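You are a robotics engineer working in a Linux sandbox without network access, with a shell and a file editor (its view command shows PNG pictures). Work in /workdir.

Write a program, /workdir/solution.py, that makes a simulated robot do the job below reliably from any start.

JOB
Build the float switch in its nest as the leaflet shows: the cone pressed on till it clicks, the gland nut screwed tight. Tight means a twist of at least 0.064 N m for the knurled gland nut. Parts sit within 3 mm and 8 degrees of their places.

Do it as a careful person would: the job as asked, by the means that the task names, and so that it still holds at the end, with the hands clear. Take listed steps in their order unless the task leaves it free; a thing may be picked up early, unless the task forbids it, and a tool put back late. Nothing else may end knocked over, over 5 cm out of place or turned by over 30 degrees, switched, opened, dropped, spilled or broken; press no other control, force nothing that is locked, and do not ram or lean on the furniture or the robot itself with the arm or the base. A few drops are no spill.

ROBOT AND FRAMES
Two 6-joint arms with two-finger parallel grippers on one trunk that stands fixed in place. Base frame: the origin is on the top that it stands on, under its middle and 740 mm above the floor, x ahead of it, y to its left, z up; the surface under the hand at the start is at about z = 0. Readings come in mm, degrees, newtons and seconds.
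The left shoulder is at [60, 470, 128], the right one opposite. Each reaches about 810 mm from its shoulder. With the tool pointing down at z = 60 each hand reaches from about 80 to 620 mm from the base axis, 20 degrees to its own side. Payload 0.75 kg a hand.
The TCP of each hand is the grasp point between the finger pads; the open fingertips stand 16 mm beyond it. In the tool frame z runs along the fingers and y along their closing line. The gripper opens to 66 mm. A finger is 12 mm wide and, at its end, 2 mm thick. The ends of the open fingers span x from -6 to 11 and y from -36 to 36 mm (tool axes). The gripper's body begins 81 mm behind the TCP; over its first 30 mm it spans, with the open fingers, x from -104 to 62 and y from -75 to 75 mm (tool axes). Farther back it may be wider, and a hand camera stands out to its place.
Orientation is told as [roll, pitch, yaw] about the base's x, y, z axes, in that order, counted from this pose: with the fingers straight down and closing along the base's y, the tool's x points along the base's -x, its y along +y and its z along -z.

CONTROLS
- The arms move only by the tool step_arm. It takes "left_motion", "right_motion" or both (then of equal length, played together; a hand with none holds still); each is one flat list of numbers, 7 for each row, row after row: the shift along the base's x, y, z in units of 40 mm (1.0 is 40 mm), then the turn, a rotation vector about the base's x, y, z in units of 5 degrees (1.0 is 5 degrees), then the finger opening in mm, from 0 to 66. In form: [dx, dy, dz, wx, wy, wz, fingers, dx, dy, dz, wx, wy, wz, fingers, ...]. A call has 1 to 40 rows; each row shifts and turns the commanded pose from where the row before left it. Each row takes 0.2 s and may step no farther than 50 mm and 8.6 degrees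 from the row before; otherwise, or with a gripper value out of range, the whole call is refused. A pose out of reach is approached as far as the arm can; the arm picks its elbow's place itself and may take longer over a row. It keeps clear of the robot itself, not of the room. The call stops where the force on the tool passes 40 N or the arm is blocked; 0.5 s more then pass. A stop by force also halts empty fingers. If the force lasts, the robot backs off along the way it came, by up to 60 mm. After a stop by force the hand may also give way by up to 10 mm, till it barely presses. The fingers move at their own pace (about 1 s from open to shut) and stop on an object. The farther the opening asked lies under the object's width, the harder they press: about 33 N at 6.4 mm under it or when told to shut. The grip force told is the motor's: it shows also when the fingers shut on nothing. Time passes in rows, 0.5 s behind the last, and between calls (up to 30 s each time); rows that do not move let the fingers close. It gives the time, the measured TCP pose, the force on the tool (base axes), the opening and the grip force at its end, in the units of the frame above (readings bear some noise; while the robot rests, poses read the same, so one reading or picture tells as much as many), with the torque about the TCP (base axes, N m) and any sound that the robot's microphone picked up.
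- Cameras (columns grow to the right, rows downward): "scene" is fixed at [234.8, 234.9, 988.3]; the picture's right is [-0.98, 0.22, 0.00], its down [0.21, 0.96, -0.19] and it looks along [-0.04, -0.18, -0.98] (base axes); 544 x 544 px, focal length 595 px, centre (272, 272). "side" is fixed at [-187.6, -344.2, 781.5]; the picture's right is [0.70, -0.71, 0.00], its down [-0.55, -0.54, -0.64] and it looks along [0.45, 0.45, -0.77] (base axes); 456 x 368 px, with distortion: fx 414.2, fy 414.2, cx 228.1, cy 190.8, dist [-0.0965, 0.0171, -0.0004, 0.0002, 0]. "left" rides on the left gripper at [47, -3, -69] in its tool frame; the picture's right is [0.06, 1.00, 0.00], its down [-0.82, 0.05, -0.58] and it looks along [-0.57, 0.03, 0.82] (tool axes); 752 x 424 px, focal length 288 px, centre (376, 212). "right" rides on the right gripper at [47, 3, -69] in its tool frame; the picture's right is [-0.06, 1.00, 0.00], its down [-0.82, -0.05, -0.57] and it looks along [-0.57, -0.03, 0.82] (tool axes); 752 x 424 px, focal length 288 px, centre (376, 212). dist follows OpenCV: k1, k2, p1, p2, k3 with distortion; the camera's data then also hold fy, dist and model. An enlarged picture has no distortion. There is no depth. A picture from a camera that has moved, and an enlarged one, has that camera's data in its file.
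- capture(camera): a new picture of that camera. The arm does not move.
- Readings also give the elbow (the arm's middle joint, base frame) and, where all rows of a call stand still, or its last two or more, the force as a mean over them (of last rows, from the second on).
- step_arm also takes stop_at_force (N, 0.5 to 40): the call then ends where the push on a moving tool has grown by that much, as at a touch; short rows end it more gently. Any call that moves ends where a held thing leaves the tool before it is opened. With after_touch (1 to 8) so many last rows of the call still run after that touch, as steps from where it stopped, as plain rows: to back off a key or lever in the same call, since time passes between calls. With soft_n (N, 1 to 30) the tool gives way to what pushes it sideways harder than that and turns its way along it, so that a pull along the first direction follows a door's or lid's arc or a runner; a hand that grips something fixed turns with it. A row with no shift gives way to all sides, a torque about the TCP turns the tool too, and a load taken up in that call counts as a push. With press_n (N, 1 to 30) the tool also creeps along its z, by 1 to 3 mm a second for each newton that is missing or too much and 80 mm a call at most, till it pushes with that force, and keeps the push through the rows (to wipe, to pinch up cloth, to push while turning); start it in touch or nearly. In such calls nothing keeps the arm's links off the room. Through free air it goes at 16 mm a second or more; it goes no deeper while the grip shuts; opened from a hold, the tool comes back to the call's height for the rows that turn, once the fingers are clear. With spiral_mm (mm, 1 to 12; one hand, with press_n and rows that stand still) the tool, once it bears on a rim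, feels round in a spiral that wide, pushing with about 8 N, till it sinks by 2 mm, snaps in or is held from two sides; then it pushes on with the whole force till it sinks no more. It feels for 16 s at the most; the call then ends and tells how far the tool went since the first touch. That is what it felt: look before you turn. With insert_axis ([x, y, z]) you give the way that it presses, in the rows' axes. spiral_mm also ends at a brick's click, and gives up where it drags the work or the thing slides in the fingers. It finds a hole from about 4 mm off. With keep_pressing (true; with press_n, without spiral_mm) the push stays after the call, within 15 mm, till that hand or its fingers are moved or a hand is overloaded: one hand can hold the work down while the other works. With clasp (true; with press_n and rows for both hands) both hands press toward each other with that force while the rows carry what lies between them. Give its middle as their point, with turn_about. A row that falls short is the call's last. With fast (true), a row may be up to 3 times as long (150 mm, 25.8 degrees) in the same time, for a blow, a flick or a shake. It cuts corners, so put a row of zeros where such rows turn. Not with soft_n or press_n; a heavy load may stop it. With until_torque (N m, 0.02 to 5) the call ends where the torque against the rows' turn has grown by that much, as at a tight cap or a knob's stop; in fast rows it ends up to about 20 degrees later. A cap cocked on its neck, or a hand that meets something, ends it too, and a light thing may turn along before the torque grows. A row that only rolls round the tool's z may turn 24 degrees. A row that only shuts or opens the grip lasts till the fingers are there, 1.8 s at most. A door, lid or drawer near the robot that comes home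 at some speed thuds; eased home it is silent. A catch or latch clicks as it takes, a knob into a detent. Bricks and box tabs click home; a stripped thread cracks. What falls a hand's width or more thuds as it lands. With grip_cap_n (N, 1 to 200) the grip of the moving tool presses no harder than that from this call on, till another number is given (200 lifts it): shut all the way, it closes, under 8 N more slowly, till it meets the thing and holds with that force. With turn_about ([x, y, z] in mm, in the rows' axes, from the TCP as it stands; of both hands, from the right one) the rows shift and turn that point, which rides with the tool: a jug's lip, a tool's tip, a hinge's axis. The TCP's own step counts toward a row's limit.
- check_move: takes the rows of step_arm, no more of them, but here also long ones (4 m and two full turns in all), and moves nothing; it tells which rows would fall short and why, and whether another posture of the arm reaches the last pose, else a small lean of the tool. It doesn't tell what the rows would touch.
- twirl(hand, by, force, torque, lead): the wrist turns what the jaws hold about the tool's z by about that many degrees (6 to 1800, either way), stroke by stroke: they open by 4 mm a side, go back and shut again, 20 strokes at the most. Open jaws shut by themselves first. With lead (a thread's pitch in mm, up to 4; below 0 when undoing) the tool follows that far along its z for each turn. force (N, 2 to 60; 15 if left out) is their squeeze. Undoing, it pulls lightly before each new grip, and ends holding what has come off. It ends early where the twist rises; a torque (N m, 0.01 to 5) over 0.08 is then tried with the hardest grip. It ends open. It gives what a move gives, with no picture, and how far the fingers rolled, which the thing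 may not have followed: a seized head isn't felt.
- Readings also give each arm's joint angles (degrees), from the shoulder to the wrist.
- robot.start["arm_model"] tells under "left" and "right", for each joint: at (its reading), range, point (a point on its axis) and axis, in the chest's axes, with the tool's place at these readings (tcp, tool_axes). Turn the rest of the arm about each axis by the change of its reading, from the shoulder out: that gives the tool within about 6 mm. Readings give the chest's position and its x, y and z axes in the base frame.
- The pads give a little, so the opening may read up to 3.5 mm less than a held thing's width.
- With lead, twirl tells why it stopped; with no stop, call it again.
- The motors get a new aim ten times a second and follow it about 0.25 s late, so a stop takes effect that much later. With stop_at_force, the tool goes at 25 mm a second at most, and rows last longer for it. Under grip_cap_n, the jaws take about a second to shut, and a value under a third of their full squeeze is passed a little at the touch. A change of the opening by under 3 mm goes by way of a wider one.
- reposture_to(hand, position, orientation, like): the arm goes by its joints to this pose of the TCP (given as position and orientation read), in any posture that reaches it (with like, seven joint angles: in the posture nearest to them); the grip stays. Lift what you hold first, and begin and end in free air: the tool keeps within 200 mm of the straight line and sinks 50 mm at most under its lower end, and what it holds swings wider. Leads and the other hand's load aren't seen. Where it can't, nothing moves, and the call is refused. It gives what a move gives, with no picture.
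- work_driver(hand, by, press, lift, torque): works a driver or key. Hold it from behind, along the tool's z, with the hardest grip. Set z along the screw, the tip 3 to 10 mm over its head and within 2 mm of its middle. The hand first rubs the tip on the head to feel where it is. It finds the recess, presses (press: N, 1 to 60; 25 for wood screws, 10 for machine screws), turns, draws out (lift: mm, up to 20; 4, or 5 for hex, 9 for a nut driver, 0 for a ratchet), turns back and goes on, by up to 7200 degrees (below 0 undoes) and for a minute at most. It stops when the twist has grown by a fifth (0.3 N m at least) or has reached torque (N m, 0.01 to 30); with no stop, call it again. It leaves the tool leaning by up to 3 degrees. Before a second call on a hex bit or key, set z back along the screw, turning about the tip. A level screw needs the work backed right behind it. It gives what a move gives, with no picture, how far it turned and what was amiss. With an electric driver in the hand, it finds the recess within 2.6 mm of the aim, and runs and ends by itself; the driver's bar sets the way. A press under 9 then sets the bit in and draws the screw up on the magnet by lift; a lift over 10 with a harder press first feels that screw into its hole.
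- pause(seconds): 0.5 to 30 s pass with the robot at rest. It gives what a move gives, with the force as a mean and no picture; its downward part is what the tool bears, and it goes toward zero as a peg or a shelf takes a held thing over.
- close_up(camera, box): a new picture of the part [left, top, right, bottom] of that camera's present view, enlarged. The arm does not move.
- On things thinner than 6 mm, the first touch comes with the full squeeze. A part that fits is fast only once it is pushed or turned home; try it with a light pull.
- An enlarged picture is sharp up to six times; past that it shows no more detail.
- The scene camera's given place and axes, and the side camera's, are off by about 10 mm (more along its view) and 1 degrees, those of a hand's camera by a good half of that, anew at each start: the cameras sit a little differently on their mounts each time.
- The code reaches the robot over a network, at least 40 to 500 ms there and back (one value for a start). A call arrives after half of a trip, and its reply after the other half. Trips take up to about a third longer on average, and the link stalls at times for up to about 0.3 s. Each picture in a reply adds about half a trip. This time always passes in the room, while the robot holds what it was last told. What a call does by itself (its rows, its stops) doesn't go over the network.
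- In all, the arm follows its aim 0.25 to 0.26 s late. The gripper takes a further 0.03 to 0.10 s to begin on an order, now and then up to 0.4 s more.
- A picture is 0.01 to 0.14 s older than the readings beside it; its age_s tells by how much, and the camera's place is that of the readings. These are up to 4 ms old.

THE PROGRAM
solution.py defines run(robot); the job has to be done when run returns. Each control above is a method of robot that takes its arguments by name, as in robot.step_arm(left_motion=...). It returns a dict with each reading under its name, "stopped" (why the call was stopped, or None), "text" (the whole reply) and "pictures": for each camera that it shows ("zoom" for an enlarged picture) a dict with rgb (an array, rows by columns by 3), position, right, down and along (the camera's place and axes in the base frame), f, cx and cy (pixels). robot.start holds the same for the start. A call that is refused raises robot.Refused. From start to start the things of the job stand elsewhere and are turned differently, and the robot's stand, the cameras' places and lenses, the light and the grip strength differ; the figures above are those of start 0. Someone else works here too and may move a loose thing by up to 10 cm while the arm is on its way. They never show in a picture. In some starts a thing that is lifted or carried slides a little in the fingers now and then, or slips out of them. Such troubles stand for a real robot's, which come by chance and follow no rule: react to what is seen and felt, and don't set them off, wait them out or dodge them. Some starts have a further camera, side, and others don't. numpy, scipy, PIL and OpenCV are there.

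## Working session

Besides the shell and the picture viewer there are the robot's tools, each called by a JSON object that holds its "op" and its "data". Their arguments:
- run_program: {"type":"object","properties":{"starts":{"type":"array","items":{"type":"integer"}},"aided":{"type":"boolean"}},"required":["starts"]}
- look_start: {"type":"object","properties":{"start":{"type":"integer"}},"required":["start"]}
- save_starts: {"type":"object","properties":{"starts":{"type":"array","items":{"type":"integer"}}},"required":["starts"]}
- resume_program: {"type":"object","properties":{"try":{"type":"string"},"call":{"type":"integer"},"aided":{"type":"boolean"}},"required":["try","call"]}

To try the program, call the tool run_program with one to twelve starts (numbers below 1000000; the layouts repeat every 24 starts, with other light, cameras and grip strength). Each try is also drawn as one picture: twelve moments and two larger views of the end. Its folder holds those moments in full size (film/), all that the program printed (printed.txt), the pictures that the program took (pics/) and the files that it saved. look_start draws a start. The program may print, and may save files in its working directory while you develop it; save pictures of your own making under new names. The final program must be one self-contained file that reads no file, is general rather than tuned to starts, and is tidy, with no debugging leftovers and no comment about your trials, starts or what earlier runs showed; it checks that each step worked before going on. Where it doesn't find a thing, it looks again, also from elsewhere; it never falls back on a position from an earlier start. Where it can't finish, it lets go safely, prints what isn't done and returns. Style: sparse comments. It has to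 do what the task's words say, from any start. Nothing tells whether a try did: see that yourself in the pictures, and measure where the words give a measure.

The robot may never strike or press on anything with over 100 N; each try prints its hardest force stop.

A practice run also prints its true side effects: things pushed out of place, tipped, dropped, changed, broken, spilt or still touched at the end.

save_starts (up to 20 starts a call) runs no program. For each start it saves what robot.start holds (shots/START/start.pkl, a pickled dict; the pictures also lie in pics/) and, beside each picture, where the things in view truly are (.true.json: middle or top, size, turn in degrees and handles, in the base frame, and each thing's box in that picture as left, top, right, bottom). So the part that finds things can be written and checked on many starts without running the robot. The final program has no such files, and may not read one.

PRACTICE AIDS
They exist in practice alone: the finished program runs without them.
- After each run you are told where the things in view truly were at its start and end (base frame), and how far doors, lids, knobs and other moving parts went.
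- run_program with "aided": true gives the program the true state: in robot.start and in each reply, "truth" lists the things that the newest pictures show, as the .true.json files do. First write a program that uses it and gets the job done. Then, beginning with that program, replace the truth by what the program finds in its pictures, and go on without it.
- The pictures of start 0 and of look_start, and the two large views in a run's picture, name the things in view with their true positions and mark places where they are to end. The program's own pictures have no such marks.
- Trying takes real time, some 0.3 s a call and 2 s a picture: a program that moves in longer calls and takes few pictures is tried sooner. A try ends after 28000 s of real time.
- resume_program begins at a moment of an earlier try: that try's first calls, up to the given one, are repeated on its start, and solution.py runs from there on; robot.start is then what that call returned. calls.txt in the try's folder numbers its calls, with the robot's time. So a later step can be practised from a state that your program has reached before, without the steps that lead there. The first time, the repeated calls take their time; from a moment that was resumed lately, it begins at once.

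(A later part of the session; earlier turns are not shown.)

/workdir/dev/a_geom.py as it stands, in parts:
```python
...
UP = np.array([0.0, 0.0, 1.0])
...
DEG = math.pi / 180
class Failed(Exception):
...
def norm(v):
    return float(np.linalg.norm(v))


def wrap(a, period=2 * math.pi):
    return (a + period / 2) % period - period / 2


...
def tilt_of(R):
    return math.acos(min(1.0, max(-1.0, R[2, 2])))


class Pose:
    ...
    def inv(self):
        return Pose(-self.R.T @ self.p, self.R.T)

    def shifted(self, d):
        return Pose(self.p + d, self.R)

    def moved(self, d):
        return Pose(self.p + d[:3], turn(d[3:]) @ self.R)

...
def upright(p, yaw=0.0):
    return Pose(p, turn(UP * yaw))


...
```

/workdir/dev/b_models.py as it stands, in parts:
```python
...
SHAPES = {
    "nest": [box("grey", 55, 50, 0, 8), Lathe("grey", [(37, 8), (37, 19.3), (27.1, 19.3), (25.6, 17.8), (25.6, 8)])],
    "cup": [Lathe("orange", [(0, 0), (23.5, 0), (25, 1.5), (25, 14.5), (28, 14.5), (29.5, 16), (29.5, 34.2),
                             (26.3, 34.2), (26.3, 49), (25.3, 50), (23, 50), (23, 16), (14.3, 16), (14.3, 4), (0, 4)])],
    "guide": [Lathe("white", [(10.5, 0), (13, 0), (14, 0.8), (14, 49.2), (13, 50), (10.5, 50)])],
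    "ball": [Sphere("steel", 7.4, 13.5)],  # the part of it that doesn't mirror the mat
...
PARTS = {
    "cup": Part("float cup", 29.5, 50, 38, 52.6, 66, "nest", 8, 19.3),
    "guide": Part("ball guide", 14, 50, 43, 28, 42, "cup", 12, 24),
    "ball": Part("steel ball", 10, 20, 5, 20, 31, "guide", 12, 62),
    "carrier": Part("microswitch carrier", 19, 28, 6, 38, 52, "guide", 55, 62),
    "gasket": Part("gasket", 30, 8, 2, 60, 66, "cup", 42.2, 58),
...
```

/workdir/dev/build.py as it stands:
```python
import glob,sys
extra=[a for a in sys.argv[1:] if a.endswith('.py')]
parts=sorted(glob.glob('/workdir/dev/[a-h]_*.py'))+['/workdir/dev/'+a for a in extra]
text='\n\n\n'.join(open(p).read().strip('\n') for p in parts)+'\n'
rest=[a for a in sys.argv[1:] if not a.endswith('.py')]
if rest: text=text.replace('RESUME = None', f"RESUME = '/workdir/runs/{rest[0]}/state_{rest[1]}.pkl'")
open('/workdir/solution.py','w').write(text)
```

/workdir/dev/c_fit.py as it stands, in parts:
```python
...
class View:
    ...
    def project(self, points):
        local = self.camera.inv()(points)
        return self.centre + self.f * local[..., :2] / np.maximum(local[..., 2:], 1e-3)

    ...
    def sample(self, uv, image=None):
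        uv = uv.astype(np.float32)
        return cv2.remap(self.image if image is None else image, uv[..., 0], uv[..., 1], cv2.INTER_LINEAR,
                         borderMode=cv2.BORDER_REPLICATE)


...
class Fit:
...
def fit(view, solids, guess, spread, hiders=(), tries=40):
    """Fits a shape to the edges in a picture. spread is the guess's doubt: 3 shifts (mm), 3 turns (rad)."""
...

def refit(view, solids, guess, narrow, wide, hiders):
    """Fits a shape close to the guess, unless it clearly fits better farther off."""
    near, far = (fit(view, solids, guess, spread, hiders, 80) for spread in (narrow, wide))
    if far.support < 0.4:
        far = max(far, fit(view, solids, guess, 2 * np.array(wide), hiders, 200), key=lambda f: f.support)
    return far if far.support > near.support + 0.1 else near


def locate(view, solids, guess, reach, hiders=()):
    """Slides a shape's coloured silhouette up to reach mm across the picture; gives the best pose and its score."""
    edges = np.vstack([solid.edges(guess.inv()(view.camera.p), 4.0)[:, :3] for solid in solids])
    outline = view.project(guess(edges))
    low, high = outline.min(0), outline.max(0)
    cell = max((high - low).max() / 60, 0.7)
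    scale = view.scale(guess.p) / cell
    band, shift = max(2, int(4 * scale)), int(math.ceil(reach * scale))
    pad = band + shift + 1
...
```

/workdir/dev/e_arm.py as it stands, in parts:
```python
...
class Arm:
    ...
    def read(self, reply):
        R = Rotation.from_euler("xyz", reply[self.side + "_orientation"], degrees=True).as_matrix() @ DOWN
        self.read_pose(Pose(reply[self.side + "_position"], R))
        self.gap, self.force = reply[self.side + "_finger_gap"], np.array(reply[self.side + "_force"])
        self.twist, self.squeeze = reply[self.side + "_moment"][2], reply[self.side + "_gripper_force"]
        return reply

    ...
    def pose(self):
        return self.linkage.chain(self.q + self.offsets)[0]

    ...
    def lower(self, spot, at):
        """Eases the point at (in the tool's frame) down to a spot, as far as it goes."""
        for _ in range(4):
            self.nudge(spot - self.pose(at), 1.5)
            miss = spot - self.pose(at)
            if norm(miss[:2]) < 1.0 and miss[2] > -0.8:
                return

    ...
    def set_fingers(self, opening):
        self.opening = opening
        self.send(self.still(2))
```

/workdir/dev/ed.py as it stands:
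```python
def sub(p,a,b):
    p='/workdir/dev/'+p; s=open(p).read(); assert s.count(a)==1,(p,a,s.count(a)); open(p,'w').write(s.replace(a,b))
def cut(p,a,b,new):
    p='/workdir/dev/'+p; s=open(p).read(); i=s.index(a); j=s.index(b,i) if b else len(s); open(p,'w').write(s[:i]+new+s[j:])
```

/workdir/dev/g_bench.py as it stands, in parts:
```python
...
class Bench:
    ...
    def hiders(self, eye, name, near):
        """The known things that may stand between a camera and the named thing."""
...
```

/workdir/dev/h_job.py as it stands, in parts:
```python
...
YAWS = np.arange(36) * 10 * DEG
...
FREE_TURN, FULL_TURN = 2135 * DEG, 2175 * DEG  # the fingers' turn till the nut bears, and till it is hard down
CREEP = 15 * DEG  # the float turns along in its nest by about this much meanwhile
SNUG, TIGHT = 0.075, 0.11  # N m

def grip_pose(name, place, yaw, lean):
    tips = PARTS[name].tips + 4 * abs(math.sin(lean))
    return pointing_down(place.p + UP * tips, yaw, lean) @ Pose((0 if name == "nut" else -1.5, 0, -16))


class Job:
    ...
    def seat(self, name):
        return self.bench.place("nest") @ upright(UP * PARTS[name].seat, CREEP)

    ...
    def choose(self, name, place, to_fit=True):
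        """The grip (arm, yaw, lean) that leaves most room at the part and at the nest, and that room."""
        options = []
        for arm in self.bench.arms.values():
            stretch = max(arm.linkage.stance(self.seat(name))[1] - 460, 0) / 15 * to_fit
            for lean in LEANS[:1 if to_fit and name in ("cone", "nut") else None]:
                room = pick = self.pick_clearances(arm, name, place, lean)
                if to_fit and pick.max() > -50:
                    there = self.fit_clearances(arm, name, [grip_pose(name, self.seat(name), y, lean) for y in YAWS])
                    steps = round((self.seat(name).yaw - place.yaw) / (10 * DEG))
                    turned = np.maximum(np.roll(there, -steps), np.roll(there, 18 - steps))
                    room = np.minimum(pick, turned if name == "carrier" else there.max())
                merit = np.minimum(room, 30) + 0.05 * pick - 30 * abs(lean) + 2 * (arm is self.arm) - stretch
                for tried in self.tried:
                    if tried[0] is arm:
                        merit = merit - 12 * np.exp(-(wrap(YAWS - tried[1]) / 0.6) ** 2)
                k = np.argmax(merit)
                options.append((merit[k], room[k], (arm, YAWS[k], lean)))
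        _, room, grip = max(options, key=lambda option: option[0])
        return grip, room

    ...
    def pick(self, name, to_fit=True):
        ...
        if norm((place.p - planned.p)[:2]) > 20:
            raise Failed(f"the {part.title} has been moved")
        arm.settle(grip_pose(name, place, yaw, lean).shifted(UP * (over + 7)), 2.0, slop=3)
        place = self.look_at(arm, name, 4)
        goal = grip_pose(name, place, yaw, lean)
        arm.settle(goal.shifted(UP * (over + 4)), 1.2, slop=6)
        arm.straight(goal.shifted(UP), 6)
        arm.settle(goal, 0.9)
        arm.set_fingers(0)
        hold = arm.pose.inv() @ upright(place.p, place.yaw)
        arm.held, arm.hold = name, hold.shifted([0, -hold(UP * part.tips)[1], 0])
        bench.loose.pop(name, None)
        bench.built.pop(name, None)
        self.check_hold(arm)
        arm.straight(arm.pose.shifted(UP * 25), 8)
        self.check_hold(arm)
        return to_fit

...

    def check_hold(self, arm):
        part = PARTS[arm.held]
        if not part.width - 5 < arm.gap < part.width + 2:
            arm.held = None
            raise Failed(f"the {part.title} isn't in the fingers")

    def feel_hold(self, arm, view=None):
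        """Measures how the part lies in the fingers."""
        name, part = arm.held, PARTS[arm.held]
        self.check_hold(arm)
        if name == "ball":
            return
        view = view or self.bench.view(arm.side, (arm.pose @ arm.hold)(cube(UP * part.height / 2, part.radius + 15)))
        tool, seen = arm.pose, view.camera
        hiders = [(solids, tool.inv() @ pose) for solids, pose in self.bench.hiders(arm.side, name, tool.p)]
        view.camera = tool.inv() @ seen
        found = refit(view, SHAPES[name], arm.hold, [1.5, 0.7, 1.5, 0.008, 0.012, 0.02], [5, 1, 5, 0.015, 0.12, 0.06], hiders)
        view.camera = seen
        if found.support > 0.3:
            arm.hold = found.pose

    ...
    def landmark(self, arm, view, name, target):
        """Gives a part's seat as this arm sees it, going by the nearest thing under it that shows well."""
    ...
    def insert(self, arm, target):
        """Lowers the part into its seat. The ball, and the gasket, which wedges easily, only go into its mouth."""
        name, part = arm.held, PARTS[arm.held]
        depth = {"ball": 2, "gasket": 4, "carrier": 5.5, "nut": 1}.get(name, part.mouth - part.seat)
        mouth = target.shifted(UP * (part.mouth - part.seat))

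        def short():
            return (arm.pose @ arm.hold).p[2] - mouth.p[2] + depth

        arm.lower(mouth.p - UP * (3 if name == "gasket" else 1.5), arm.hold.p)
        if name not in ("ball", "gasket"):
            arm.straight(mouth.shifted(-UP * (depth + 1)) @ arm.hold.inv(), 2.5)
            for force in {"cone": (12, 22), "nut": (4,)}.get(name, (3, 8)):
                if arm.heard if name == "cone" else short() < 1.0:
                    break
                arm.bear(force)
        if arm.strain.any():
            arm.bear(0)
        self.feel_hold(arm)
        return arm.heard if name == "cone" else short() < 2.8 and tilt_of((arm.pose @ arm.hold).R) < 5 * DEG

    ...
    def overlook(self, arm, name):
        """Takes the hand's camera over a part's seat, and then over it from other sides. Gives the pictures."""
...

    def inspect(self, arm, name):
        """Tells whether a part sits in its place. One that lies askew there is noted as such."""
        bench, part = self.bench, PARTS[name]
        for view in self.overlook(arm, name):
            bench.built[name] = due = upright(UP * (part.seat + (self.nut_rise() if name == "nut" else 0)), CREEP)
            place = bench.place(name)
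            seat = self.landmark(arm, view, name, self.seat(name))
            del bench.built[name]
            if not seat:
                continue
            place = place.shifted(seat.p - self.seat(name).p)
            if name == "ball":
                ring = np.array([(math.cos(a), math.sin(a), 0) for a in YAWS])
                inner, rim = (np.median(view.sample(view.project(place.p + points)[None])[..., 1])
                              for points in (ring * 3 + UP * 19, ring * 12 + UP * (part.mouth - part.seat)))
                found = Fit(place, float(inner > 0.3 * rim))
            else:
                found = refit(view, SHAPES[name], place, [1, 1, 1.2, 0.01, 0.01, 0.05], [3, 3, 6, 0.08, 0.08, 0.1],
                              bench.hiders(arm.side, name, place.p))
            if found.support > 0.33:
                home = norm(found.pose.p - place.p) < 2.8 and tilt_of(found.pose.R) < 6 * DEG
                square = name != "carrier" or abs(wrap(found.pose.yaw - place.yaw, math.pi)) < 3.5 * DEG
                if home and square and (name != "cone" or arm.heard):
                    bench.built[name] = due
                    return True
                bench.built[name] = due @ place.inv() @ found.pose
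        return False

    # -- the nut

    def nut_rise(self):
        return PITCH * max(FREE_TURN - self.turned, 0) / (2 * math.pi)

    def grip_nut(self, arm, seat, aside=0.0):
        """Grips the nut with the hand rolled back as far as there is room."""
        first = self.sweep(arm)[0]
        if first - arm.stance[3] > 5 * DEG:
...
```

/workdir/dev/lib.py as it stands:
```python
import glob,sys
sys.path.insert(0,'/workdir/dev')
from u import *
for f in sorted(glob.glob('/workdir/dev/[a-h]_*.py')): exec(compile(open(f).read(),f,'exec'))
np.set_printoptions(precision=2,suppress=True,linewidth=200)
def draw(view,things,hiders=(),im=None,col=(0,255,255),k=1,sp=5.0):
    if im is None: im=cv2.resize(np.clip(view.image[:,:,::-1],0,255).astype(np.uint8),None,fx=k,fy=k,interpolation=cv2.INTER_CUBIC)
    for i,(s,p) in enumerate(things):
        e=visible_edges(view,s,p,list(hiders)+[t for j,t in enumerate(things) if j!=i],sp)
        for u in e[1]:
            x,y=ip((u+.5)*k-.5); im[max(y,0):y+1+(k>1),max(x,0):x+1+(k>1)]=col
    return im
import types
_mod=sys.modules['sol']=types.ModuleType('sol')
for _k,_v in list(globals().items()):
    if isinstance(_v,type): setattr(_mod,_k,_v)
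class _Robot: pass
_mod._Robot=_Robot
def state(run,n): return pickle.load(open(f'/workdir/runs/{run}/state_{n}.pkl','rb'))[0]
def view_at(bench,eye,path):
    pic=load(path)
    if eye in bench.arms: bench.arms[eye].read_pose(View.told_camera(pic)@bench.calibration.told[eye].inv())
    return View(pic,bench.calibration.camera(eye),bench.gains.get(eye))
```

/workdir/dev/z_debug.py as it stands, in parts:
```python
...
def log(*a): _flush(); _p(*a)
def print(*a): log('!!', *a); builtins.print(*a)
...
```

```bash
cd /workdir; cat > /tmp/p.py <<'EOF'
exec(open('/workdir/dev/ed.py').read())
cut('c_fit.py', 'def refit(', 'def locate(', '''def refit(view, solids, guess, narrow, wide, hiders, enough=0.45):
    """Fits a shape close to the guess, unless it clearly fits better farther off."""
    near, far = (fit(view, solids, guess, spread, hiders, 80) for spread in (narrow, wide))
    for step in np.random.default_rng(0).normal(size=(24, 6)) * wide * [1, 1, 1, 2, 2, 2]:
        if max(near.support, far.support) > enough:
            break
        far = max(far, fit(view, solids, far.pose.moved(step), wide, hiders, 80), key=lambda f: f.support)
    return far if far.support > near.support + 0.1 else near


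''')
EOF
python3 /tmp/p.py; cat > /tmp/t.py <<'EOF'
exec(open('/workdir/dev/lib.py').read())
import time
j=state('039_start10',147); b=j.bench; arm=j.arm; arm.gap=36.4
ims=[]
for n in (178,180,182):
    v=view_at(b,'right',f'/workdir/runs/039_start10/pics/{n}_zoom.png')
    place=j.seat('carrier'); seat=j.landmark(arm,v,'carrier',place); place=place.shifted(seat.p-place.p)
    t=time.time()
    f=refit(v,SHAPES['carrier'],place,[1,1,1.2,.01,.01,.05],[3,3,5,.1,.1,.1],b.hiders('right','carrier',place.p),0.65)
    print(f.support,f.pose.p-place.p,f.pose.R[:2,2]/DEG,f.pose.yaw/DEG,time.time()-t)
    ims.append(draw(v,[(SHAPES['carrier'],f.pose)]))
cv2.imwrite('/workdir/pics/a.png',np.hstack([i[:,150:600] for i in ims]))
EOF
python3 /tmp/t.py
```

```text
0.8323243801093857 [-1.45  0.02  3.25] [-18.61   4.54] 99.25871777864874 0.12734365463256836
0.7632770455202882 [-1.31 -0.22  2.91] [-19.17   5.29] 99.42447555701574 0.13039040565490723
0.7307123302764187 [-1.12 -0.09  2.57] [-19.29   4.57] 99.53407301554266 0.131544828414917
```

```bash
cd /workdir; cat > /tmp/p.py <<'EOF'
exec(open('/workdir/dev/ed.py').read())
sub('b_models.py','14, 50, 43, 28, 42','14, 50, 40, 28, 42')
sub('b_models.py','10, 20, 5, 20, 31','10, 20, 3, 20, 31')
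sub('b_models.py','19, 28, 6, 38, 52','19, 28, 3.5, 38, 52')
sub('h_job.py','CREEP = 15 * DEG','CREEP = 10 * DEG')
sub('h_job.py','''                for tried in self.tried:
''','''                merit = merit - 60 * abs(np.cos(YAWS) * place.R[1, 2] - np.sin(YAWS) * place.R[0, 2])
                for tried in self.tried:
''')
sub('h_job.py','''        arm.set_fingers(0)
        hold = arm.pose.inv() @ upright(place.p, place.yaw)
''','''        arm.set_fingers(0)
        if not part.width - 5 < arm.gap < part.width + 2:
            raise Failed(f"the fingers don't close on the {part.title}")
        hold = arm.pose.inv() @ (place if name in bench.built else upright(place.p, place.yaw))
''')
sub('h_job.py','''        bench.built.pop(name, None)
        self.check_hold(arm)
        arm.straight''','''        bench.built.pop(name, None)
        arm.straight''')
cut('h_job.py','    def check_hold(','    def feel_hold(','''    def check_hold(self, arm):
        if arm.gap < 7:
            name, arm.held = arm.held, None
            raise Failed(f"the {PARTS[name].title} has slipped out of the fingers")

''')
sub('h_job.py','''        found = refit(view, SHAPES[name], arm.hold, [1.5, 0.7, 1.5, 0.008, 0.012, 0.02], [5, 1, 5, 0.015, 0.12, 0.06], hiders)
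''','''        wide = [5, 1, 5, 0.015, 0.12, 0.06 if arm.gap > part.width - 5 else 0.3]
        found = refit(view, SHAPES[name], arm.hold, [1.5, 0.7, 1.5, 0.008, 0.012, 0.02], wide, hiders, clearly(name) - 0.08)
''')
sub('h_job.py','''def grip_pose(''','''def clearly(name):
    """The share of a part's edges that a picture bears out when the fit is right."""
    return 0.63 if name in ("carrier", "cone") else 0.48


def grip_pose(''')
sub('c_fit.py','hiders, enough=0.45):','hiders, enough):')
sub('h_job.py','''depth = {"ball": 2, "gasket": 4,''','''depth = {"ball": 0, "gasket": 4,''')
sub('h_job.py','''arm.lower(mouth.p - UP * (3 if name == "gasket" else 1.5), arm.hold.p)''','''arm.lower(mouth.p - UP * {"ball": 0, "gasket": 3}.get(name, 1.5), arm.hold.p)''')
cut('h_job.py','    def inspect(','    # -- the nut','''    def sight_in_seat(self, arm, view, name, due):
        """Fits a part that should stand at due on the nest. Gives its pose relative to that."""
        bench, part = self.bench, PARTS[name]
        bench.built[name] = due
        place, seat = bench.place(name), self.landmark(arm, view, name, self.seat(name))
        del bench.built[name]
        if not seat:
            return Fit(Pose())
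        place = place.shifted(seat.p - self.seat(name).p)
        if name == "ball":
            ring = np.array([(math.cos(a), math.sin(a), 0) for a in YAWS])
            inner, rim = (np.median(view.sample(view.project(place.p + points)[None])[..., 1])
                          for points in (ring * 3 + UP * 19, ring * 12 + UP * (part.mouth - part.seat)))
            return Fit(Pose(), float(inner > 0.3 * rim))
        found = refit(view, SHAPES[name], place, [1, 1, 1.2, 0.01, 0.01, 0.05], [3, 3, 6, 0.09, 0.09, 0.1],
                      bench.hiders(arm.side, name, place.p), clearly(name))
        return Fit(place.inv() @ found.pose, found.support)

    def inspect(self, arm, name):
        """Tells whether a part sits in its place. One that lies askew there is noted as such."""
        due = upright(UP * (PARTS[name].seat + (self.nut_rise() if name == "nut" else 0)), CREEP)
        best, home = Fit(None, 0.33), False
        for view in self.overlook(arm, name):
            found = self.sight_in_seat(arm, view, name, due)
            if found.support > best.support - 0.05 * (not home):
                best = found
                square = name != "carrier" or abs(wrap(found.pose.yaw, math.pi)) < 3.5 * DEG
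                home = norm(found.pose.p) < 2.8 and tilt_of(found.pose.R) < 6 * DEG and square and (name != "cone" or arm.heard)
            if home and best.support > clearly(name):
                break
        if best.pose:
            self.bench.built[name] = due if home else due @ best.pose
        return home

''')
EOF
python3 /tmp/p.py; grep -n "class Pose" -A42 dev/a_geom.py; grep -n "def pointing_down" -B2 -A12 dev/a_geom.py; grep -n "def tilt_of" -A4 dev/a_geom.py
```

```text
53:class Pose:
54-    def __init__(self, p=(0, 0, 0), R=None):
55-        self.p = np.array(p, float)
56-        self.R = np.eye(3) if R is None else np.array(R, float)
57-
58-    def __matmul__(self, other):
59-        return Pose(self.R @ other.p + self.p, self.R @ other.R)
60-
61-    def __call__(self, points):
62-        return np.asarray(points, float) @ self.R.T + self.p
63-
64-    def inv(self):
65-        return Pose(-self.R.T @ self.p, self.R.T)
66-
67-    def shifted(self, d):
68-        return Pose(self.p + d, self.R)
69-
70-    def moved(self, d):
71-        return Pose(self.p + d[:3], turn(d[3:]) @ self.R)
72-
73-    def to(self, other):
74-        return np.r_[other.p - self.p, unturn(other.R @ self.R.T)]
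75-
76-    @property
77-    def yaw(self):
78-        return math.atan2(self.R[1, 0], self.R[0, 0])
79-
80-
81-def upright(p, yaw=0.0):
82-    return Pose(p, turn(UP * yaw))
83-
84-
85-def pointing_down(p, yaw, lean=0.0):
86-    return Pose(p, turn(UP * yaw) @ DOWN @ turn((0, lean, 0)))
87-
88-
89-class Lathe:
90-    """A solid of revolution. Its closed profile (r, z) runs anticlockwise; smooth corners show only in outline."""
91-
92-    def __init__(self, colour, profile, smooth=()):
93-        self.colour = colour
94-        self.a = np.array(profile, float)
95-        self.b = np.roll(self.a, -1, 0)
83-
84-
85:def pointing_down(p, yaw, lean=0.0):
86-    return Pose(p, turn(UP * yaw) @ DOWN @ turn((0, lean, 0)))
87-
88-
89-class Lathe:
90-    """A solid of revolution. Its closed profile (r, z) runs anticlockwise; smooth corners show only in outline."""
91-
92-    def __init__(self, colour, profile, smooth=()):
93-        self.colour = colour
94-        self.a = np.array(profile, float)
95-        self.b = np.roll(self.a, -1, 0)
96-        self.normal = unit((self.b - self.a)[:, ::-1] * [1, -1])
97-        self.corner = unit(self.normal + np.roll(self.normal, 1, 0))
49:def tilt_of(R):
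50-    return math.acos(min(1.0, max(-1.0, R[2, 2])))
51-
52-
53-class Pose:
```

```bash
cd /workdir; python3 - <<'EOF'
import glob,re,collections
for f in sorted(glob.glob('runs/03[349]*/log.txt')):
    L=open(f).read().split('\n')
    for i,l in enumerate(L):
        m=re.match(r'inspect\(\w+, (\w+)\) -> (\w+)\s+#\d+\(\+(\d+)',l)
        if m and m[1] in('nut','ball','cone','cup','guide') and int(m[3])>2:
            print(f,l)
            n=int(m[3])//2
            for k in L[i-4*n:i]:
                if k.startswith(('landmark','   [')): print('    ',k[:130])
EOF
```

```text
runs/034_start9/log.txt inspect(left, nut) -> True  #206(+4) t272
        [62] cone sup 0.96 n 130 loc 0.00 at [197.05 200.21  51.37] tilt [ 0.06 -0.03] yaw 55
     landmark(left, ., nut, [197.33 199.98 100.  ]) -> [197.11 200.18 101.17]  #204(+0) t265
        [63] nut sup 0.74 n 79 loc 0.00 at [195.24 200.73 108.74] tilt [ 6.4  -2.29] yaw 55
        [64] cone sup 0.94 n 136 loc 0.00 at [197.73 200.38  51.12] tilt [-0.05 -0.02] yaw 55
     landmark(left, ., nut, [197.33 199.98 100.  ]) -> [197.68 200.37 100.96]  #206(+0) t272
        [65] nut sup 0.67 n 128 loc 0.00 at [197.65 200.45 110.68] tilt [-0.27 -1.12] yaw 55
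runs/039_start10/log.txt inspect(right, nut) -> True  #282(+6) t470
        [72] cone sup 0.94 n 116 loc 0.00 at [102.12 -83.42  50.61] tilt [0.01 0.01] yaw 104
     landmark(right, ., nut, [101.12 -82.64 100.  ]) -> [102.13 -83.42 100.52]  #278(+0) t460
        [73] nut sup 0.66 n 76 loc 0.00 at [103.26 -85.12 108.79] tilt [-2.53  6.06] yaw 104
        [74] cone sup 0.93 n 117 loc 0.00 at [101.76 -82.38  50.53] tilt [ 0. -0.] yaw 104
     landmark(right, ., nut, [101.12 -82.64 100.  ]) -> [101.76 -82.38 100.45]  #280(+0) t464
        [75] nut sup 0.67 n 77 loc 0.00 at [103.87 -81.7  108.1 ] tilt [-6.22 -1.69] yaw 104
        [76] cone sup 0.93 n 126 loc 0.00 at [100.59 -82.54  50.57] tilt [ 0.03 -0.04] yaw 104
     landmark(right, ., nut, [101.12 -82.64 100.  ]) -> [100.61 -82.58 100.49]  #282(+0) t470
        [77] nut sup 0.67 n 79 loc 0.00 at [100.05 -81.1  108.35] tilt [ 2.42 -5.14] yaw 104
runs/039_start12/log.txt inspect(right, nut) -> True  #252(+4) t392
        [66] cone sup 0.96 n 119 loc 0.00 at [100.3  -77.79  50.92] tilt [-0.01  0.  ] yaw 106
     landmark(right, ., nut, [ 99.68 -77.2  100.  ]) -> [100.29 -77.79 100.78]  #250(+0) t388
        [67] nut sup 0.63 n 77 loc 0.00 at [101.87 -78.93 107.3 ] tilt [-4.94  3.39] yaw 105
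        [68] cone sup 0.96 n 124 loc 0.00 at [ 99.8  -77.    50.72] tilt [-0.06 -0.06] yaw 106
     landmark(right, ., nut, [ 99.68 -77.2  100.  ]) -> [ 99.74 -77.07 100.62]  #252(+0) t392
        [69] nut sup 0.59 n 117 loc 0.00 at [ 99.71 -77.7  109.42] tilt [-0.23  3.35] yaw 106
```

```bash
cd /workdir; cat > /tmp/p.py <<'EOF'
exec(open('/workdir/dev/ed.py').read())
cut('h_job.py','    def inspect(','    # -- the nut','''    def inspect(self, arm, name):
        """Tells whether a part sits in its place. One that lies askew there is noted as such."""
        part = PARTS[name]
        due, middle = upright(UP * (part.seat + (self.nut_rise() if name == "nut" else 0)), CREEP), UP * part.height / 2
        off, tilt = (4.5, 15 * DEG) if name == "nut" else (2.8, 6 * DEG)  # a dome's tilt hardly shows from above
        best, home = Fit(None, 0.38), False
        for view in self.overlook(arm, name):
            found = self.sight_in_seat(arm, view, name, due)
            if found.support > best.support - (0 if home else 0.05):
                best = found
                square = name != "carrier" or abs(wrap(best.pose.yaw, math.pi)) < 3.5 * DEG
                clicked = name != "cone" or arm.heard
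                home = norm(best.pose(middle) - middle) < off and tilt_of(best.pose.R) < tilt and square and clicked
            if home and best.support > clearly(name):
                break
        if best.pose:
            self.bench.built[name] = due if home else due @ best.pose
        return home

''')
EOF
python3 /tmp/p.py; python3 dev/build.py z_debug.py 039_start10 147
```

```text
(no output)
```

{"op": "resume_program", "data": {"try": "039_start10", "call": 147}}

```text
start 10: the program ran to its end; ended at 735 s after 281 calls; force stops 0; side effects: none; picture: runs/040_start10/film.png
truly, at the start (base frame, mm): float cup middle [12.0, -160.0, 25.0], turned -142.0 degrees; ball guide middle [194.0, -401.0, 25.0], turned -54.0 degrees; steel ball middle [84.0, -207.0, 10.0], turned 125.0 degrees; microswitch carrier middle [34.0, -289.0, 13.0], turned -126.0 degrees; float gasket middle [57.0, 117.0, 4.0], turned 155.0 degrees; float cone middle [153.0, 113.0, 30.0], turned -13.0 degrees; knurled gland nut middle [112.0, 11.0, 11.0], turned -38.0 degrees; ball rest middle [150.0, -320.0, 6.0], turned 90.0 degrees
truly, at the end (base frame, mm): float cup middle [100.0, -80.0, 33.0], turned 73.0 degrees; ball guide middle [99.0, -81.0, 36.0], turned -95.0 degrees; steel ball middle [99.0, -80.0, 21.0], turned 51.0 degrees; microswitch carrier middle [99.0, -81.0, 66.0], turned 87.0 degrees; float gasket middle [99.0, -80.0, 46.0], turned 144.0 degrees; float cone middle [100.0, -80.0, 80.0], turned -23.0 degrees; knurled gland nut middle [100.0, -80.0, 111.0], turned -54.0 degrees; ball rest middle [150.0, -320.0, 6.0], turned 90.0 degrees
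```

```bash
cd /workdir; awk '/== \(gasket\)/{exit} {print}' runs/040_start10/log.txt | grep -v "^settle\|^travel\|guide sup\|cup sup" | cut -c1-170
```

```text
== (carrier) #147 t0
landmark(right, ., carrier, [ 99.96 -82.62  55.  ]) -> [101.27 -83.37  55.41]  #149(+0) t258
   [43] carrier sup 0.85 n 213 loc 0.00 at [ 99.82 -83.35  58.67] tilt [-18.57   4.48] yaw 99
landmark(right, ., carrier, [ 99.96 -82.62  55.  ]) -> [100.16 -82.68  54.97]  #151(+0) t262
   [45] carrier sup 0.77 n 261 loc 0.00 at [ 98.86 -82.93  57.87] tilt [-19.22   5.57] yaw 99
landmark(right, ., carrier, [ 99.96 -82.62  55.  ]) -> [ 99.11 -83.75  55.09]  #153(+0) t268
   [47] carrier sup 0.73 n 255 loc 0.00 at [ 98.   -83.86  57.69] tilt [-19.36   4.65] yaw 99
inspect(right, carrier) -> False  #153(+6) t268
choose(carrier, [ 98.51 -82.6   58.26], True) -> ((right, 6.11, 0.00), 34.84)  #153(+0) t268
   [48] nest sup 0.86 n 320 loc 0.94 at [100.64 -83.03  -0.67] tilt [ 0.62 -0.09] yaw 89
   [49] nest sup 0.86 n 300 loc 0.95 at [100.43 -83.1   -0.42] tilt [ 0.6 -0.1] yaw 89
set_fingers(0) -> None gap 36.7 sq 32.0 F [-0.7  5.7  0.3] z 77.1 #165(+1) t291
pick(carrier) -> True gap 36.7 offsets [ 0.73 -0.43 -0.08 -4.59  1.08 -0.88] #166(+13) t293
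== (right) #166 t293
   [50] carrier sup 0.76 n 192 loc 0.00 at [ 0.1  -0.04 18.84] tilt [18.92  0.4 ] yaw 70
landmark(right, ., carrier, [100.2  -82.94  55.  ]) -> [101.68 -83.72  54.93]  #168(+0) t297
   [51] carrier sup 0.77 n 187 loc 0.00 at [ 0.2  -0.06 18.65] tilt [18.86  0.25] yaw 70
landmark(right, ., carrier, [101.68 -83.72  54.93]) -> [101.73 -83.55  55.13]  #172(+0) t302
line_up(right, [101.68 -83.72  54.93]) -> [101.73 -83.55  55.13] gap 36.7 F [ 3.5 10.6 -1.6] foot [101.22 -83.01  66.46] tilt [-0.37 -0.64] #181(+13) t312
   [52] carrier sup 0.81 n 123 loc 0.00 at [ 0.2  -0.01 18.59] tilt [19.01  0.3 ] yaw 70
insert(right, [101.73 -83.55  55.13]) -> True gap 36.7 F [0.4 1.5 4.6] foot [102.24 -83.85  55.85] tilt [-0.01 -0.08] #185(+4) t317
set_fingers(42.50) -> None gap 41.4 sq 0.0 F [0.7 2.7 5.3] z 73.3 #186(+1) t319
landmark(right, ., carrier, [100.2  -82.94  55.  ]) -> [101.44 -83.61  55.51]  #189(+0) t324
   [54] carrier sup 0.80 n 210 loc 0.00 at [101.27 -83.68  54.82] tilt [0.5 0.3] yaw 100
inspect(right, carrier) -> True  #189(+2) t324
fit_in(right) -> None  #189(+23) t324
add(carrier) -> None  #189(+42) t324
```

```bash
cd /workdir; python3 dev/build.py z_debug.py
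```

```text
(no output)
```

{"op": "run_program", "data": {"starts": [48,49,50,51,52,53,55,57,59,63,66,68]}}

```text
start 48: the program ran to its end; ended at 631 s after 360 calls; force stops 0; side effects: none; picture: runs/041_start48/film.png
truly, at the start (base frame, mm): float cup middle [230.0, -70.0, 25.0], turned -125.0 degrees; ball guide middle [137.0, 66.0, 25.0], turned 42.0 degrees; steel ball middle [304.0, -17.0, 10.0], turned 100.0 degrees; microswitch carrier middle [237.0, -256.0, 13.0], turned -131.0 degrees; float gasket middle [90.0, 181.0, 4.0], turned -6.0 degrees; float cone middle [-107.0, 162.0, 30.0], turned 99.0 degrees; knurled gland nut middle [98.0, -134.0, 11.0], turned -139.0 degrees; ball rest middle [332.0, -191.0, 6.0], turned 135.0 degrees
truly, at the end (base frame, mm): float cup middle [128.0, -56.0, 33.0], turned -111.0 degrees; ball guide middle [127.0, -57.0, 36.0], turned 29.0 degrees; steel ball middle [127.0, -57.0, 21.0], turned 85.0 degrees; microswitch carrier middle [127.0, -56.0, 66.0], turned -50.0 degrees; float gasket middle [128.0, -56.0, 46.0], turned -15.0 degrees; float cone middle [128.0, -56.0, 80.0], turned 113.0 degrees; knurled gland nut middle [128.0, -56.0, 111.0], turned -25.0 degrees; ball rest middle [332.0, -191.0, 6.0], turned 135.0 degrees

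start 49: the program ran to its end; ended at 654 s after 385 calls; force stops 0; side effects: none; picture: runs/041_start49/film.png
truly, at the start (base frame, mm): float cup middle [312.0, -120.0, 25.0], turned -115.0 degrees; ball guide middle [218.0, -295.0, 25.0], turned -90.0 degrees; steel ball middle [87.0, -127.0, 10.0], turned -94.0 degrees; microswitch carrier middle [39.0, -233.0, 13.0], turned 100.0 degrees; float gasket middle [124.0, 298.0, 4.0], turned 115.0 degrees; float cone middle [166.0, 113.0, 30.0], turned -84.0 degrees; knurled gland nut middle [100.0, 93.0, 11.0], turned -48.0 degrees; ball rest middle [150.0, -270.0, 6.0], turned 90.0 degrees
truly, at the end (base frame, mm): float cup middle [100.0, -30.0, 33.0], turned -125.0 degrees; ball guide middle [99.0, -30.0, 36.0], turned -69.0 degrees; steel ball middle [99.0, -31.0, 21.0], turned 27.0 degrees; microswitch carrier middle [99.0, -30.0, 66.0], turned -92.0 degrees; float gasket middle [100.0, -31.0, 46.0], turned 159.0 degrees; float cone middle [100.0, -30.0, 80.0], turned -102.0 degrees; knurled gland nut middle [100.0, -30.0, 111.0], turned -30.0 degrees; ball rest middle [150.0, -270.0, 6.0], turned 90.0 degrees

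start 50: the program ran to its end; ended at 517 s after 306 calls; force stops 0; side effects: none; picture: runs/041_start50/film.png
truly, at the start (base frame, mm): float cup middle [253.0, 269.0, 25.0], turned 128.0 degrees; ball guide middle [229.0, 423.0, 25.0], turned -123.0 degrees; steel ball middle [212.0, 292.0, 10.0], turned -10.0 degrees; microswitch carrier middle [273.0, 378.0, 13.0], turned -13.0 degrees; float gasket middle [130.0, 229.0, 4.0], turned 150.0 degrees; float cone middle [6.0, 195.0, 30.0], turned -67.0 degrees; knurled gland nut middle [103.0, 4.0, 11.0], turned -49.0 degrees; ball rest middle [332.0, 332.0, 6.0], turned -135.0 degrees; leaflet middle [362.0, -52.0, 133.0], turned -149.0 degrees
truly, at the end (base frame, mm): float cup middle [198.0, 127.0, 33.0], turned 100.0 degrees; ball guide middle [197.0, 127.0, 36.0], turned 179.0 degrees; steel ball middle [197.0, 127.0, 21.0], turned -36.0 degrees; microswitch carrier middle [197.0, 127.0, 66.0], turned -132.0 degrees; float gasket middle [197.0, 127.0, 46.0], turned 150.0 degrees; float cone middle [198.0, 127.0, 80.0], turned -48.0 degrees; knurled gland nut middle [198.0, 127.0, 111.0], turned -30.0 degrees; ball rest middle [332.0, 332.0, 6.0], turned -135.0 degrees
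Mishap: the gland nut isn't where it was. Trying again.

start 51: the program ran to its end; ended at 760 s after 412 calls; force stops 0; side effects: none; picture: runs/041_start51/film.png
truly, at the start (base frame, mm): float cup middle [302.0, -41.0, 25.0], turned -41.0 degrees; ball guide middle [52.0, 68.0, 25.0], turned -141.0 degrees; steel ball middle [192.0, -138.0, 10.0], turned 13.0 degrees; microswitch carrier middle [77.0, -122.0, 13.0], turned 26.0 degrees; float gasket middle [218.0, 134.0, 4.0], turned 45.0 degrees; float cone middle [411.0, 210.0, 30.0], turned -15.0 degrees; knurled gland nut middle [134.0, -75.0, 11.0], turned 2.0 degrees; ball rest middle [21.0, -191.0, 6.0], turned 45.0 degrees; leaflet middle [-87.0, 202.0, 133.0], turned 48.0 degrees
truly, at the end (base frame, mm): float cup middle [103.0, -225.0, 25.0], turned -10.0 degrees; ball guide middle [105.0, -221.0, 32.0], turned -156.0 degrees; steel ball middle [104.0, -225.0, 13.0], turned 58.0 degrees; microswitch carrier middle [100.0, -235.0, 58.0], turned -106.0 degrees; float gasket middle [218.0, 134.0, 4.0], turned 45.0 degrees; float cone middle [411.0, 210.0, 30.0], turned -15.0 degrees; knurled gland nut middle [134.0, -75.0, 11.0], turned 2.0 degrees; leaflet middle [-87.0, 202.0, 133.0], turned 48.0 degrees
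Mishap: the microswitch carrier doesn't sit in its place. Trying again.
Mishap: the microswitch carrier isn't to be seen. Trying again.
Mishap: the microswitch carrier isn't to be seen. Trying again.
Mishap: the microswitch carrier isn't to be seen. Trying again.
Mishap: the microswitch carrier isn't to be seen. Trying again.
Giving up: the microswitch carrier isn't where it was. Not done: fitting the microswitch carrier, fitting the gasket, fitting the cone, fitting the gland nut, tightening the gland nut.

start 52: the program ran to its end; ended at 639 s after 492 calls; force stops 0; side effects: none; picture: runs/041_start52/film.png
truly, at the start (base frame, mm): float cup middle [147.0, -329.0, 25.0], turned -4.0 degrees; ball guide middle [-40.0, 188.0, 25.0], turned 178.0 degrees; steel ball middle [89.0, 22.0, 18.0], turned 57.0 degrees; microswitch carrier middle [60.0, -242.0, 13.0], turned 101.0 degrees; float gasket middle [256.0, 31.0, 4.0], turned -117.0 degrees; float cone middle [226.0, -90.0, 30.0], turned 5.0 degrees; knurled gland nut middle [137.0, 278.0, 11.0], turned -170.0 degrees; ball rest middle [150.0, -220.0, 6.0], turned 90.0 degrees
truly, at the end (base frame, mm): float cup middle [100.0, 20.0, 33.0], turned 26.0 degrees; ball guide middle [58.0, 181.0, 14.0], turned 85.0 degrees; steel ball middle [126.0, 126.0, 10.0], turned -13.0 degrees; microswitch carrier middle [60.0, -242.0, 13.0], turned 101.0 degrees; float gasket middle [256.0, 31.0, 4.0], turned -117.0 degrees; float cone middle [226.0, -90.0, 30.0], turned 5.0 degrees; knurled gland nut middle [137.0, 278.0, 11.0], turned -170.0 degrees; ball rest middle [150.0, -220.0, 6.0], turned 90.0 degrees
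Mishap: the ball guide isn't where it was. Trying again.
Mishap: the ball guide isn't to be seen. Trying again.
Mishap: the ball guide isn't where it was. Trying again.
Mishap: the ball guide isn't to be seen. Trying again.
Mishap: the ball guide isn't to be seen. Trying again.
Giving up: the ball guide isn't to be seen. Not done: fitting the ball guide, fitting the steel ball, fitting the microswitch carrier, fitting the gasket, fitting the cone, fitting the gland nut, tightening the gland nut.

start 53: the program ran to its end; ended at 568 s after 330 calls; force stops 31, the hardest at 49 N; side effects: fs switch is still touched; picture: runs/041_start53/film.png
truly, at the start (base frame, mm): float cup middle [201.0, -73.0, 25.0], turned -37.0 degrees; ball guide middle [-119.0, -83.0, 25.0], turned 15.0 degrees; steel ball middle [47.0, -72.0, 10.0], turned 108.0 degrees; microswitch carrier middle [-28.0, -125.0, 13.0], turned -73.0 degrees; float gasket middle [359.0, 223.0, 4.0], turned 76.0 degrees; float cone middle [333.0, 82.0, 30.0], turned 162.0 degrees; knurled gland nut middle [227.0, 241.0, 11.0], turned 103.0 degrees; ball rest middle [21.0, -191.0, 6.0], turned 45.0 degrees
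truly, at the end (base frame, mm): float cup middle [255.0, 3.0, 29.0], turned 47.0 degrees; ball guide middle [273.0, -10.0, 20.0], turned -142.0 degrees; steel ball middle [254.0, 2.0, 19.0], turned -121.0 degrees; microswitch carrier middle [325.0, -468.0, 292.0], turned -166.0 degrees; float gasket middle [359.0, 223.0, 4.0], turned 76.0 degrees; float cone middle [333.0, 82.0, 30.0], turned 162.0 degrees; knurled gland nut middle [227.0, 241.0, 11.0], turned 103.0 degrees
Mishap: the microswitch carrier doesn't sit in its place. Trying again.
Mishap: the fingers don't close on the microswitch carrier. Trying again.
Mishap: the right hand doesn't get to its place. Trying again.
Mishap: the right hand doesn't get to its place. Trying again.
Mishap: the right hand doesn't get to its place. Trying again.
Giving up: the right hand doesn't get to its place. Not done: fitting the microswitch carrier, fitting the gasket, fitting the cone, fitting the gland nut, tightening the gland nut.
The hand isn't clear: the right hand doesn't get to its place.

start 55: the program ran to its end; ended at 565 s after 372 calls; force stops 0; side effects: none; picture: runs/041_start55/film.png
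truly, at the start (base frame, mm): float cup middle [308.0, -248.0, 25.0], turned -166.0 degrees; ball guide middle [137.0, 45.0, 25.0], turned -167.0 degrees; steel ball middle [215.0, -286.0, 10.0], turned -104.0 degrees; microswitch carrier middle [-16.0, -316.0, 13.0], turned 111.0 degrees; float gasket middle [251.0, -1.0, 4.0], turned -81.0 degrees; float cone middle [76.0, -166.0, 30.0], turned -118.0 degrees; knurled gland nut middle [71.0, 42.0, 11.0], turned 81.0 degrees; ball rest middle [150.0, -320.0, 6.0], turned 90.0 degrees
truly, at the end (base frame, mm): float cup middle [100.0, -80.0, 33.0], turned 177.0 degrees; ball guide middle [100.0, -81.0, 36.0], turned -174.0 degrees; steel ball middle [100.0, -81.0, 21.0], turned -142.0 degrees; microswitch carrier middle [100.0, -81.0, 66.0], turned 81.0 degrees; float gasket middle [100.0, -81.0, 46.0], turned 151.0 degrees; float cone middle [100.0, -80.0, 80.0], turned -138.0 degrees; knurled gland nut middle [100.0, -80.0, 111.0], turned 51.0 degrees; ball rest middle [150.0, -320.0, 6.0], turned 90.0 degrees

start 57: the program ran to its end; ended at 595 s after 366 calls; force stops 0; side effects: none; picture: runs/041_start57/film.png
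truly, at the start (base frame, mm): float cup middle [425.0, 256.0, 25.0], turned -106.0 degrees; ball guide middle [321.0, 489.0, 25.0], turned 107.0 degrees; steel ball middle [327.0, 255.0, 10.0], turned -113.0 degrees; microswitch carrier middle [395.0, 376.0, 13.0], turned 23.0 degrees; float gasket middle [107.0, 163.0, 4.0], turned -144.0 degrees; float cone middle [265.0, 72.0, 30.0], turned 59.0 degrees; knurled gland nut middle [26.0, 132.0, 11.0], turned 52.0 degrees; ball rest middle [332.0, 403.0, 6.0], turned -135.0 degrees
truly, at the end (base frame, mm): float cup middle [198.0, 197.0, 33.0], turned -147.0 degrees; ball guide middle [198.0, 197.0, 36.0], turned 23.0 degrees; steel ball middle [198.0, 197.0, 21.0], turned -152.0 degrees; microswitch carrier middle [198.0, 197.0, 66.0], turned -141.0 degrees; float gasket middle [198.0, 197.0, 46.0], turned -138.0 degrees; float cone middle [198.0, 197.0, 80.0], turned 43.0 degrees; knurled gland nut middle [198.0, 197.0, 111.0], turned 66.0 degrees; ball rest middle [332.0, 403.0, 6.0], turned -135.0 degrees
Mishap: the microswitch carrier doesn't sit in its place. Trying again.
Mishap: the fingers don't close on the microswitch carrier. Trying again.
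Mishap: the fingers don't close on the microswitch carrier. Trying again.
Mishap: the fingers don't close on the microswitch carrier. Trying again.

start 59: the program ran to its end; ended at 525 s after 340 calls; force stops 8, the hardest at 46 N; side effects: fs nut is still touched; picture: runs/041_start59/film.png
truly, at the start (base frame, mm): float cup middle [348.0, 21.0, 25.0], turned 24.0 degrees; ball guide middle [169.0, -9.0, 25.0], turned -45.0 degrees; steel ball middle [88.0, -29.0, 10.0], turned -59.0 degrees; microswitch carrier middle [2.0, -116.0, 13.0], turned 162.0 degrees; float gasket middle [496.0, 106.0, 4.0], turned 88.0 degrees; float cone middle [355.0, 176.0, 30.0], turned 42.0 degrees; knurled gland nut middle [509.0, 265.0, 11.0], turned 173.0 degrees; leaflet middle [191.0, 276.0, 133.0], turned 39.0 degrees; ball rest middle [92.0, -120.0, 6.0], turned 45.0 degrees
truly, at the end (base frame, mm): float cup middle [224.0, 90.0, 40.0], turned 64.0 degrees; ball guide middle [221.0, 92.0, 41.0], turned -25.0 degrees; steel ball middle [233.0, 84.0, 34.0], turned -47.0 degrees; microswitch carrier middle [194.0, 112.0, 49.0], turned 53.0 degrees; float gasket middle [214.0, 96.0, 46.0], turned 40.0 degrees; float cone middle [188.0, 113.0, 60.0], turned 41.0 degrees; knurled gland nut middle [314.0, 542.0, 324.0], turned -179.0 degrees; leaflet middle [191.0, 276.0, 133.0], turned 39.0 degrees
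Mishap: the left hand doesn't get to its place. Trying again.
Mishap: the left hand doesn't get to its place. Trying again.
Mishap: the left hand doesn't get to its place. Trying again.
Mishap: the left hand doesn't get to its place. Trying again.
Mishap: the left hand doesn't get to its place. Trying again.
Giving up: the left hand doesn't get to its place. Not done: fitting the gland nut, tightening the gland nut.
The hand isn't clear: the left hand doesn't get to its place.

start 63: the program ran to its end; ended at 689 s after 373 calls; force stops 34, the hardest at 55 N; side effects: none; picture: runs/041_start63/film.png
truly, at the start (base frame, mm): float cup middle [85.0, -72.0, 25.0], turned 126.0 degrees; ball guide middle [-29.0, -82.0, 25.0], turned -73.0 degrees; steel ball middle [133.0, -219.0, 10.0], turned 127.0 degrees; microswitch carrier middle [233.0, 54.0, 13.0], turned 109.0 degrees; float gasket middle [362.0, 219.0, 4.0], turned 34.0 degrees; float cone middle [227.0, 221.0, 30.0], turned -110.0 degrees; knurled gland nut middle [178.0, 112.0, 11.0], turned -160.0 degrees; ball rest middle [21.0, -191.0, 6.0], turned 45.0 degrees
truly, at the end (base frame, mm): float cup middle [282.0, -113.0, 30.0], turned 42.0 degrees; ball guide middle [287.0, -118.0, 27.0], turned -151.0 degrees; steel ball middle [299.0, -131.0, 24.0], turned -63.0 degrees; microswitch carrier middle [308.0, -142.0, 22.0], turned 38.0 degrees; float gasket middle [290.0, -123.0, 30.0], turned 42.0 degrees; float cone middle [314.0, -148.0, 30.0], turned -138.0 degrees; knurled gland nut middle [178.0, 112.0, 11.0], turned -160.0 degrees; ball rest middle [21.0, -191.0, 6.0], turned 45.0 degrees; leaflet middle [-72.0, 202.0, 133.0], turned 49.0 degrees
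Mishap: the gasket isn't where it was. Trying again.
Mishap: the cone doesn't sit in its place. Trying again.
Mishap: the cone doesn't go home. Trying again.
Mishap: the right hand doesn't get to its place. Trying again.
Mishap: the right hand doesn't get to its place. Trying again.
Mishap: the right hand doesn't get to its place. Trying again.
Giving up: the right hand doesn't get to its place. Not done: fitting the cone, fitting the gland nut, tightening the gland nut.
The hand isn't clear: the right hand doesn't get to its place.
The hand isn't clear: the right arm was stopped on its way.

start 66: the program ran to its end; ended at 609 s after 333 calls; force stops 0; side effects: none; picture: runs/041_start66/film.png
truly, at the start (base frame, mm): float cup middle [244.0, -20.0, 25.0], turned -177.0 degrees; ball guide middle [96.0, -155.0, 25.0], turned -39.0 degrees; steel ball middle [334.0, -233.0, 10.0], turned -161.0 degrees; microswitch carrier middle [175.0, -115.0, 13.0], turned -137.0 degrees; float gasket middle [92.0, 92.0, 4.0], turned 58.0 degrees; float cone middle [66.0, 285.0, 30.0], turned -119.0 degrees; knurled gland nut middle [235.0, 176.0, 11.0], turned -27.0 degrees; ball rest middle [150.0, -270.0, 6.0], turned 90.0 degrees
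truly, at the end (base frame, mm): float cup middle [100.0, -30.0, 33.0], turned 92.0 degrees; ball guide middle [99.0, -30.0, 36.0], turned -95.0 degrees; steel ball middle [99.0, -30.0, 21.0], turned -138.0 degrees; microswitch carrier middle [99.0, -31.0, 66.0], turned -86.0 degrees; float gasket middle [100.0, -30.0, 46.0], turned -10.0 degrees; float cone middle [100.0, -30.0, 80.0], turned -126.0 degrees; knurled gland nut middle [100.0, -30.0, 111.0], turned -63.0 degrees; ball rest middle [150.0, -270.0, 6.0], turned 90.0 degrees
Mishap: the float cup isn't where it was. Trying again.

start 68: the program ran to its end; ended at 552 s after 321 calls; force stops 0; side effects: none; picture: runs/041_start68/film.png
truly, at the start (base frame, mm): float cup middle [400.0, 392.0, 25.0], turned -139.0 degrees; ball guide middle [208.0, 226.0, 25.0], turned -116.0 degrees; steel ball middle [384.0, 135.0, 10.0], turned 48.0 degrees; microswitch carrier middle [380.0, 200.0, 13.0], turned 28.0 degrees; float gasket middle [58.0, 108.0, 4.0], turned -97.0 degrees; float cone middle [-107.0, -45.0, 30.0], turned 77.0 degrees; knurled gland nut middle [126.0, 34.0, 11.0], turned -170.0 degrees; ball rest middle [332.0, 332.0, 6.0], turned -135.0 degrees; leaflet middle [293.0, -134.0, 133.0], turned -143.0 degrees
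truly, at the end (base frame, mm): float cup middle [198.0, 127.0, 33.0], turned 154.0 degrees; ball guide middle [198.0, 127.0, 36.0], turned -133.0 degrees; steel ball middle [197.0, 127.0, 21.0], turned 21.0 degrees; microswitch carrier middle [197.0, 127.0, 66.0], turned -130.0 degrees; float gasket middle [197.0, 127.0, 46.0], turned -80.0 degrees; float cone middle [198.0, 127.0, 80.0], turned 109.0 degrees; knurled gland nut middle [198.0, 127.0, 111.0], turned -167.0 degrees; ball rest middle [332.0, 332.0, 6.0], turned -135.0 degrees; leaflet middle [293.0, -134.0, 133.0], turned -143.0 degrees
```

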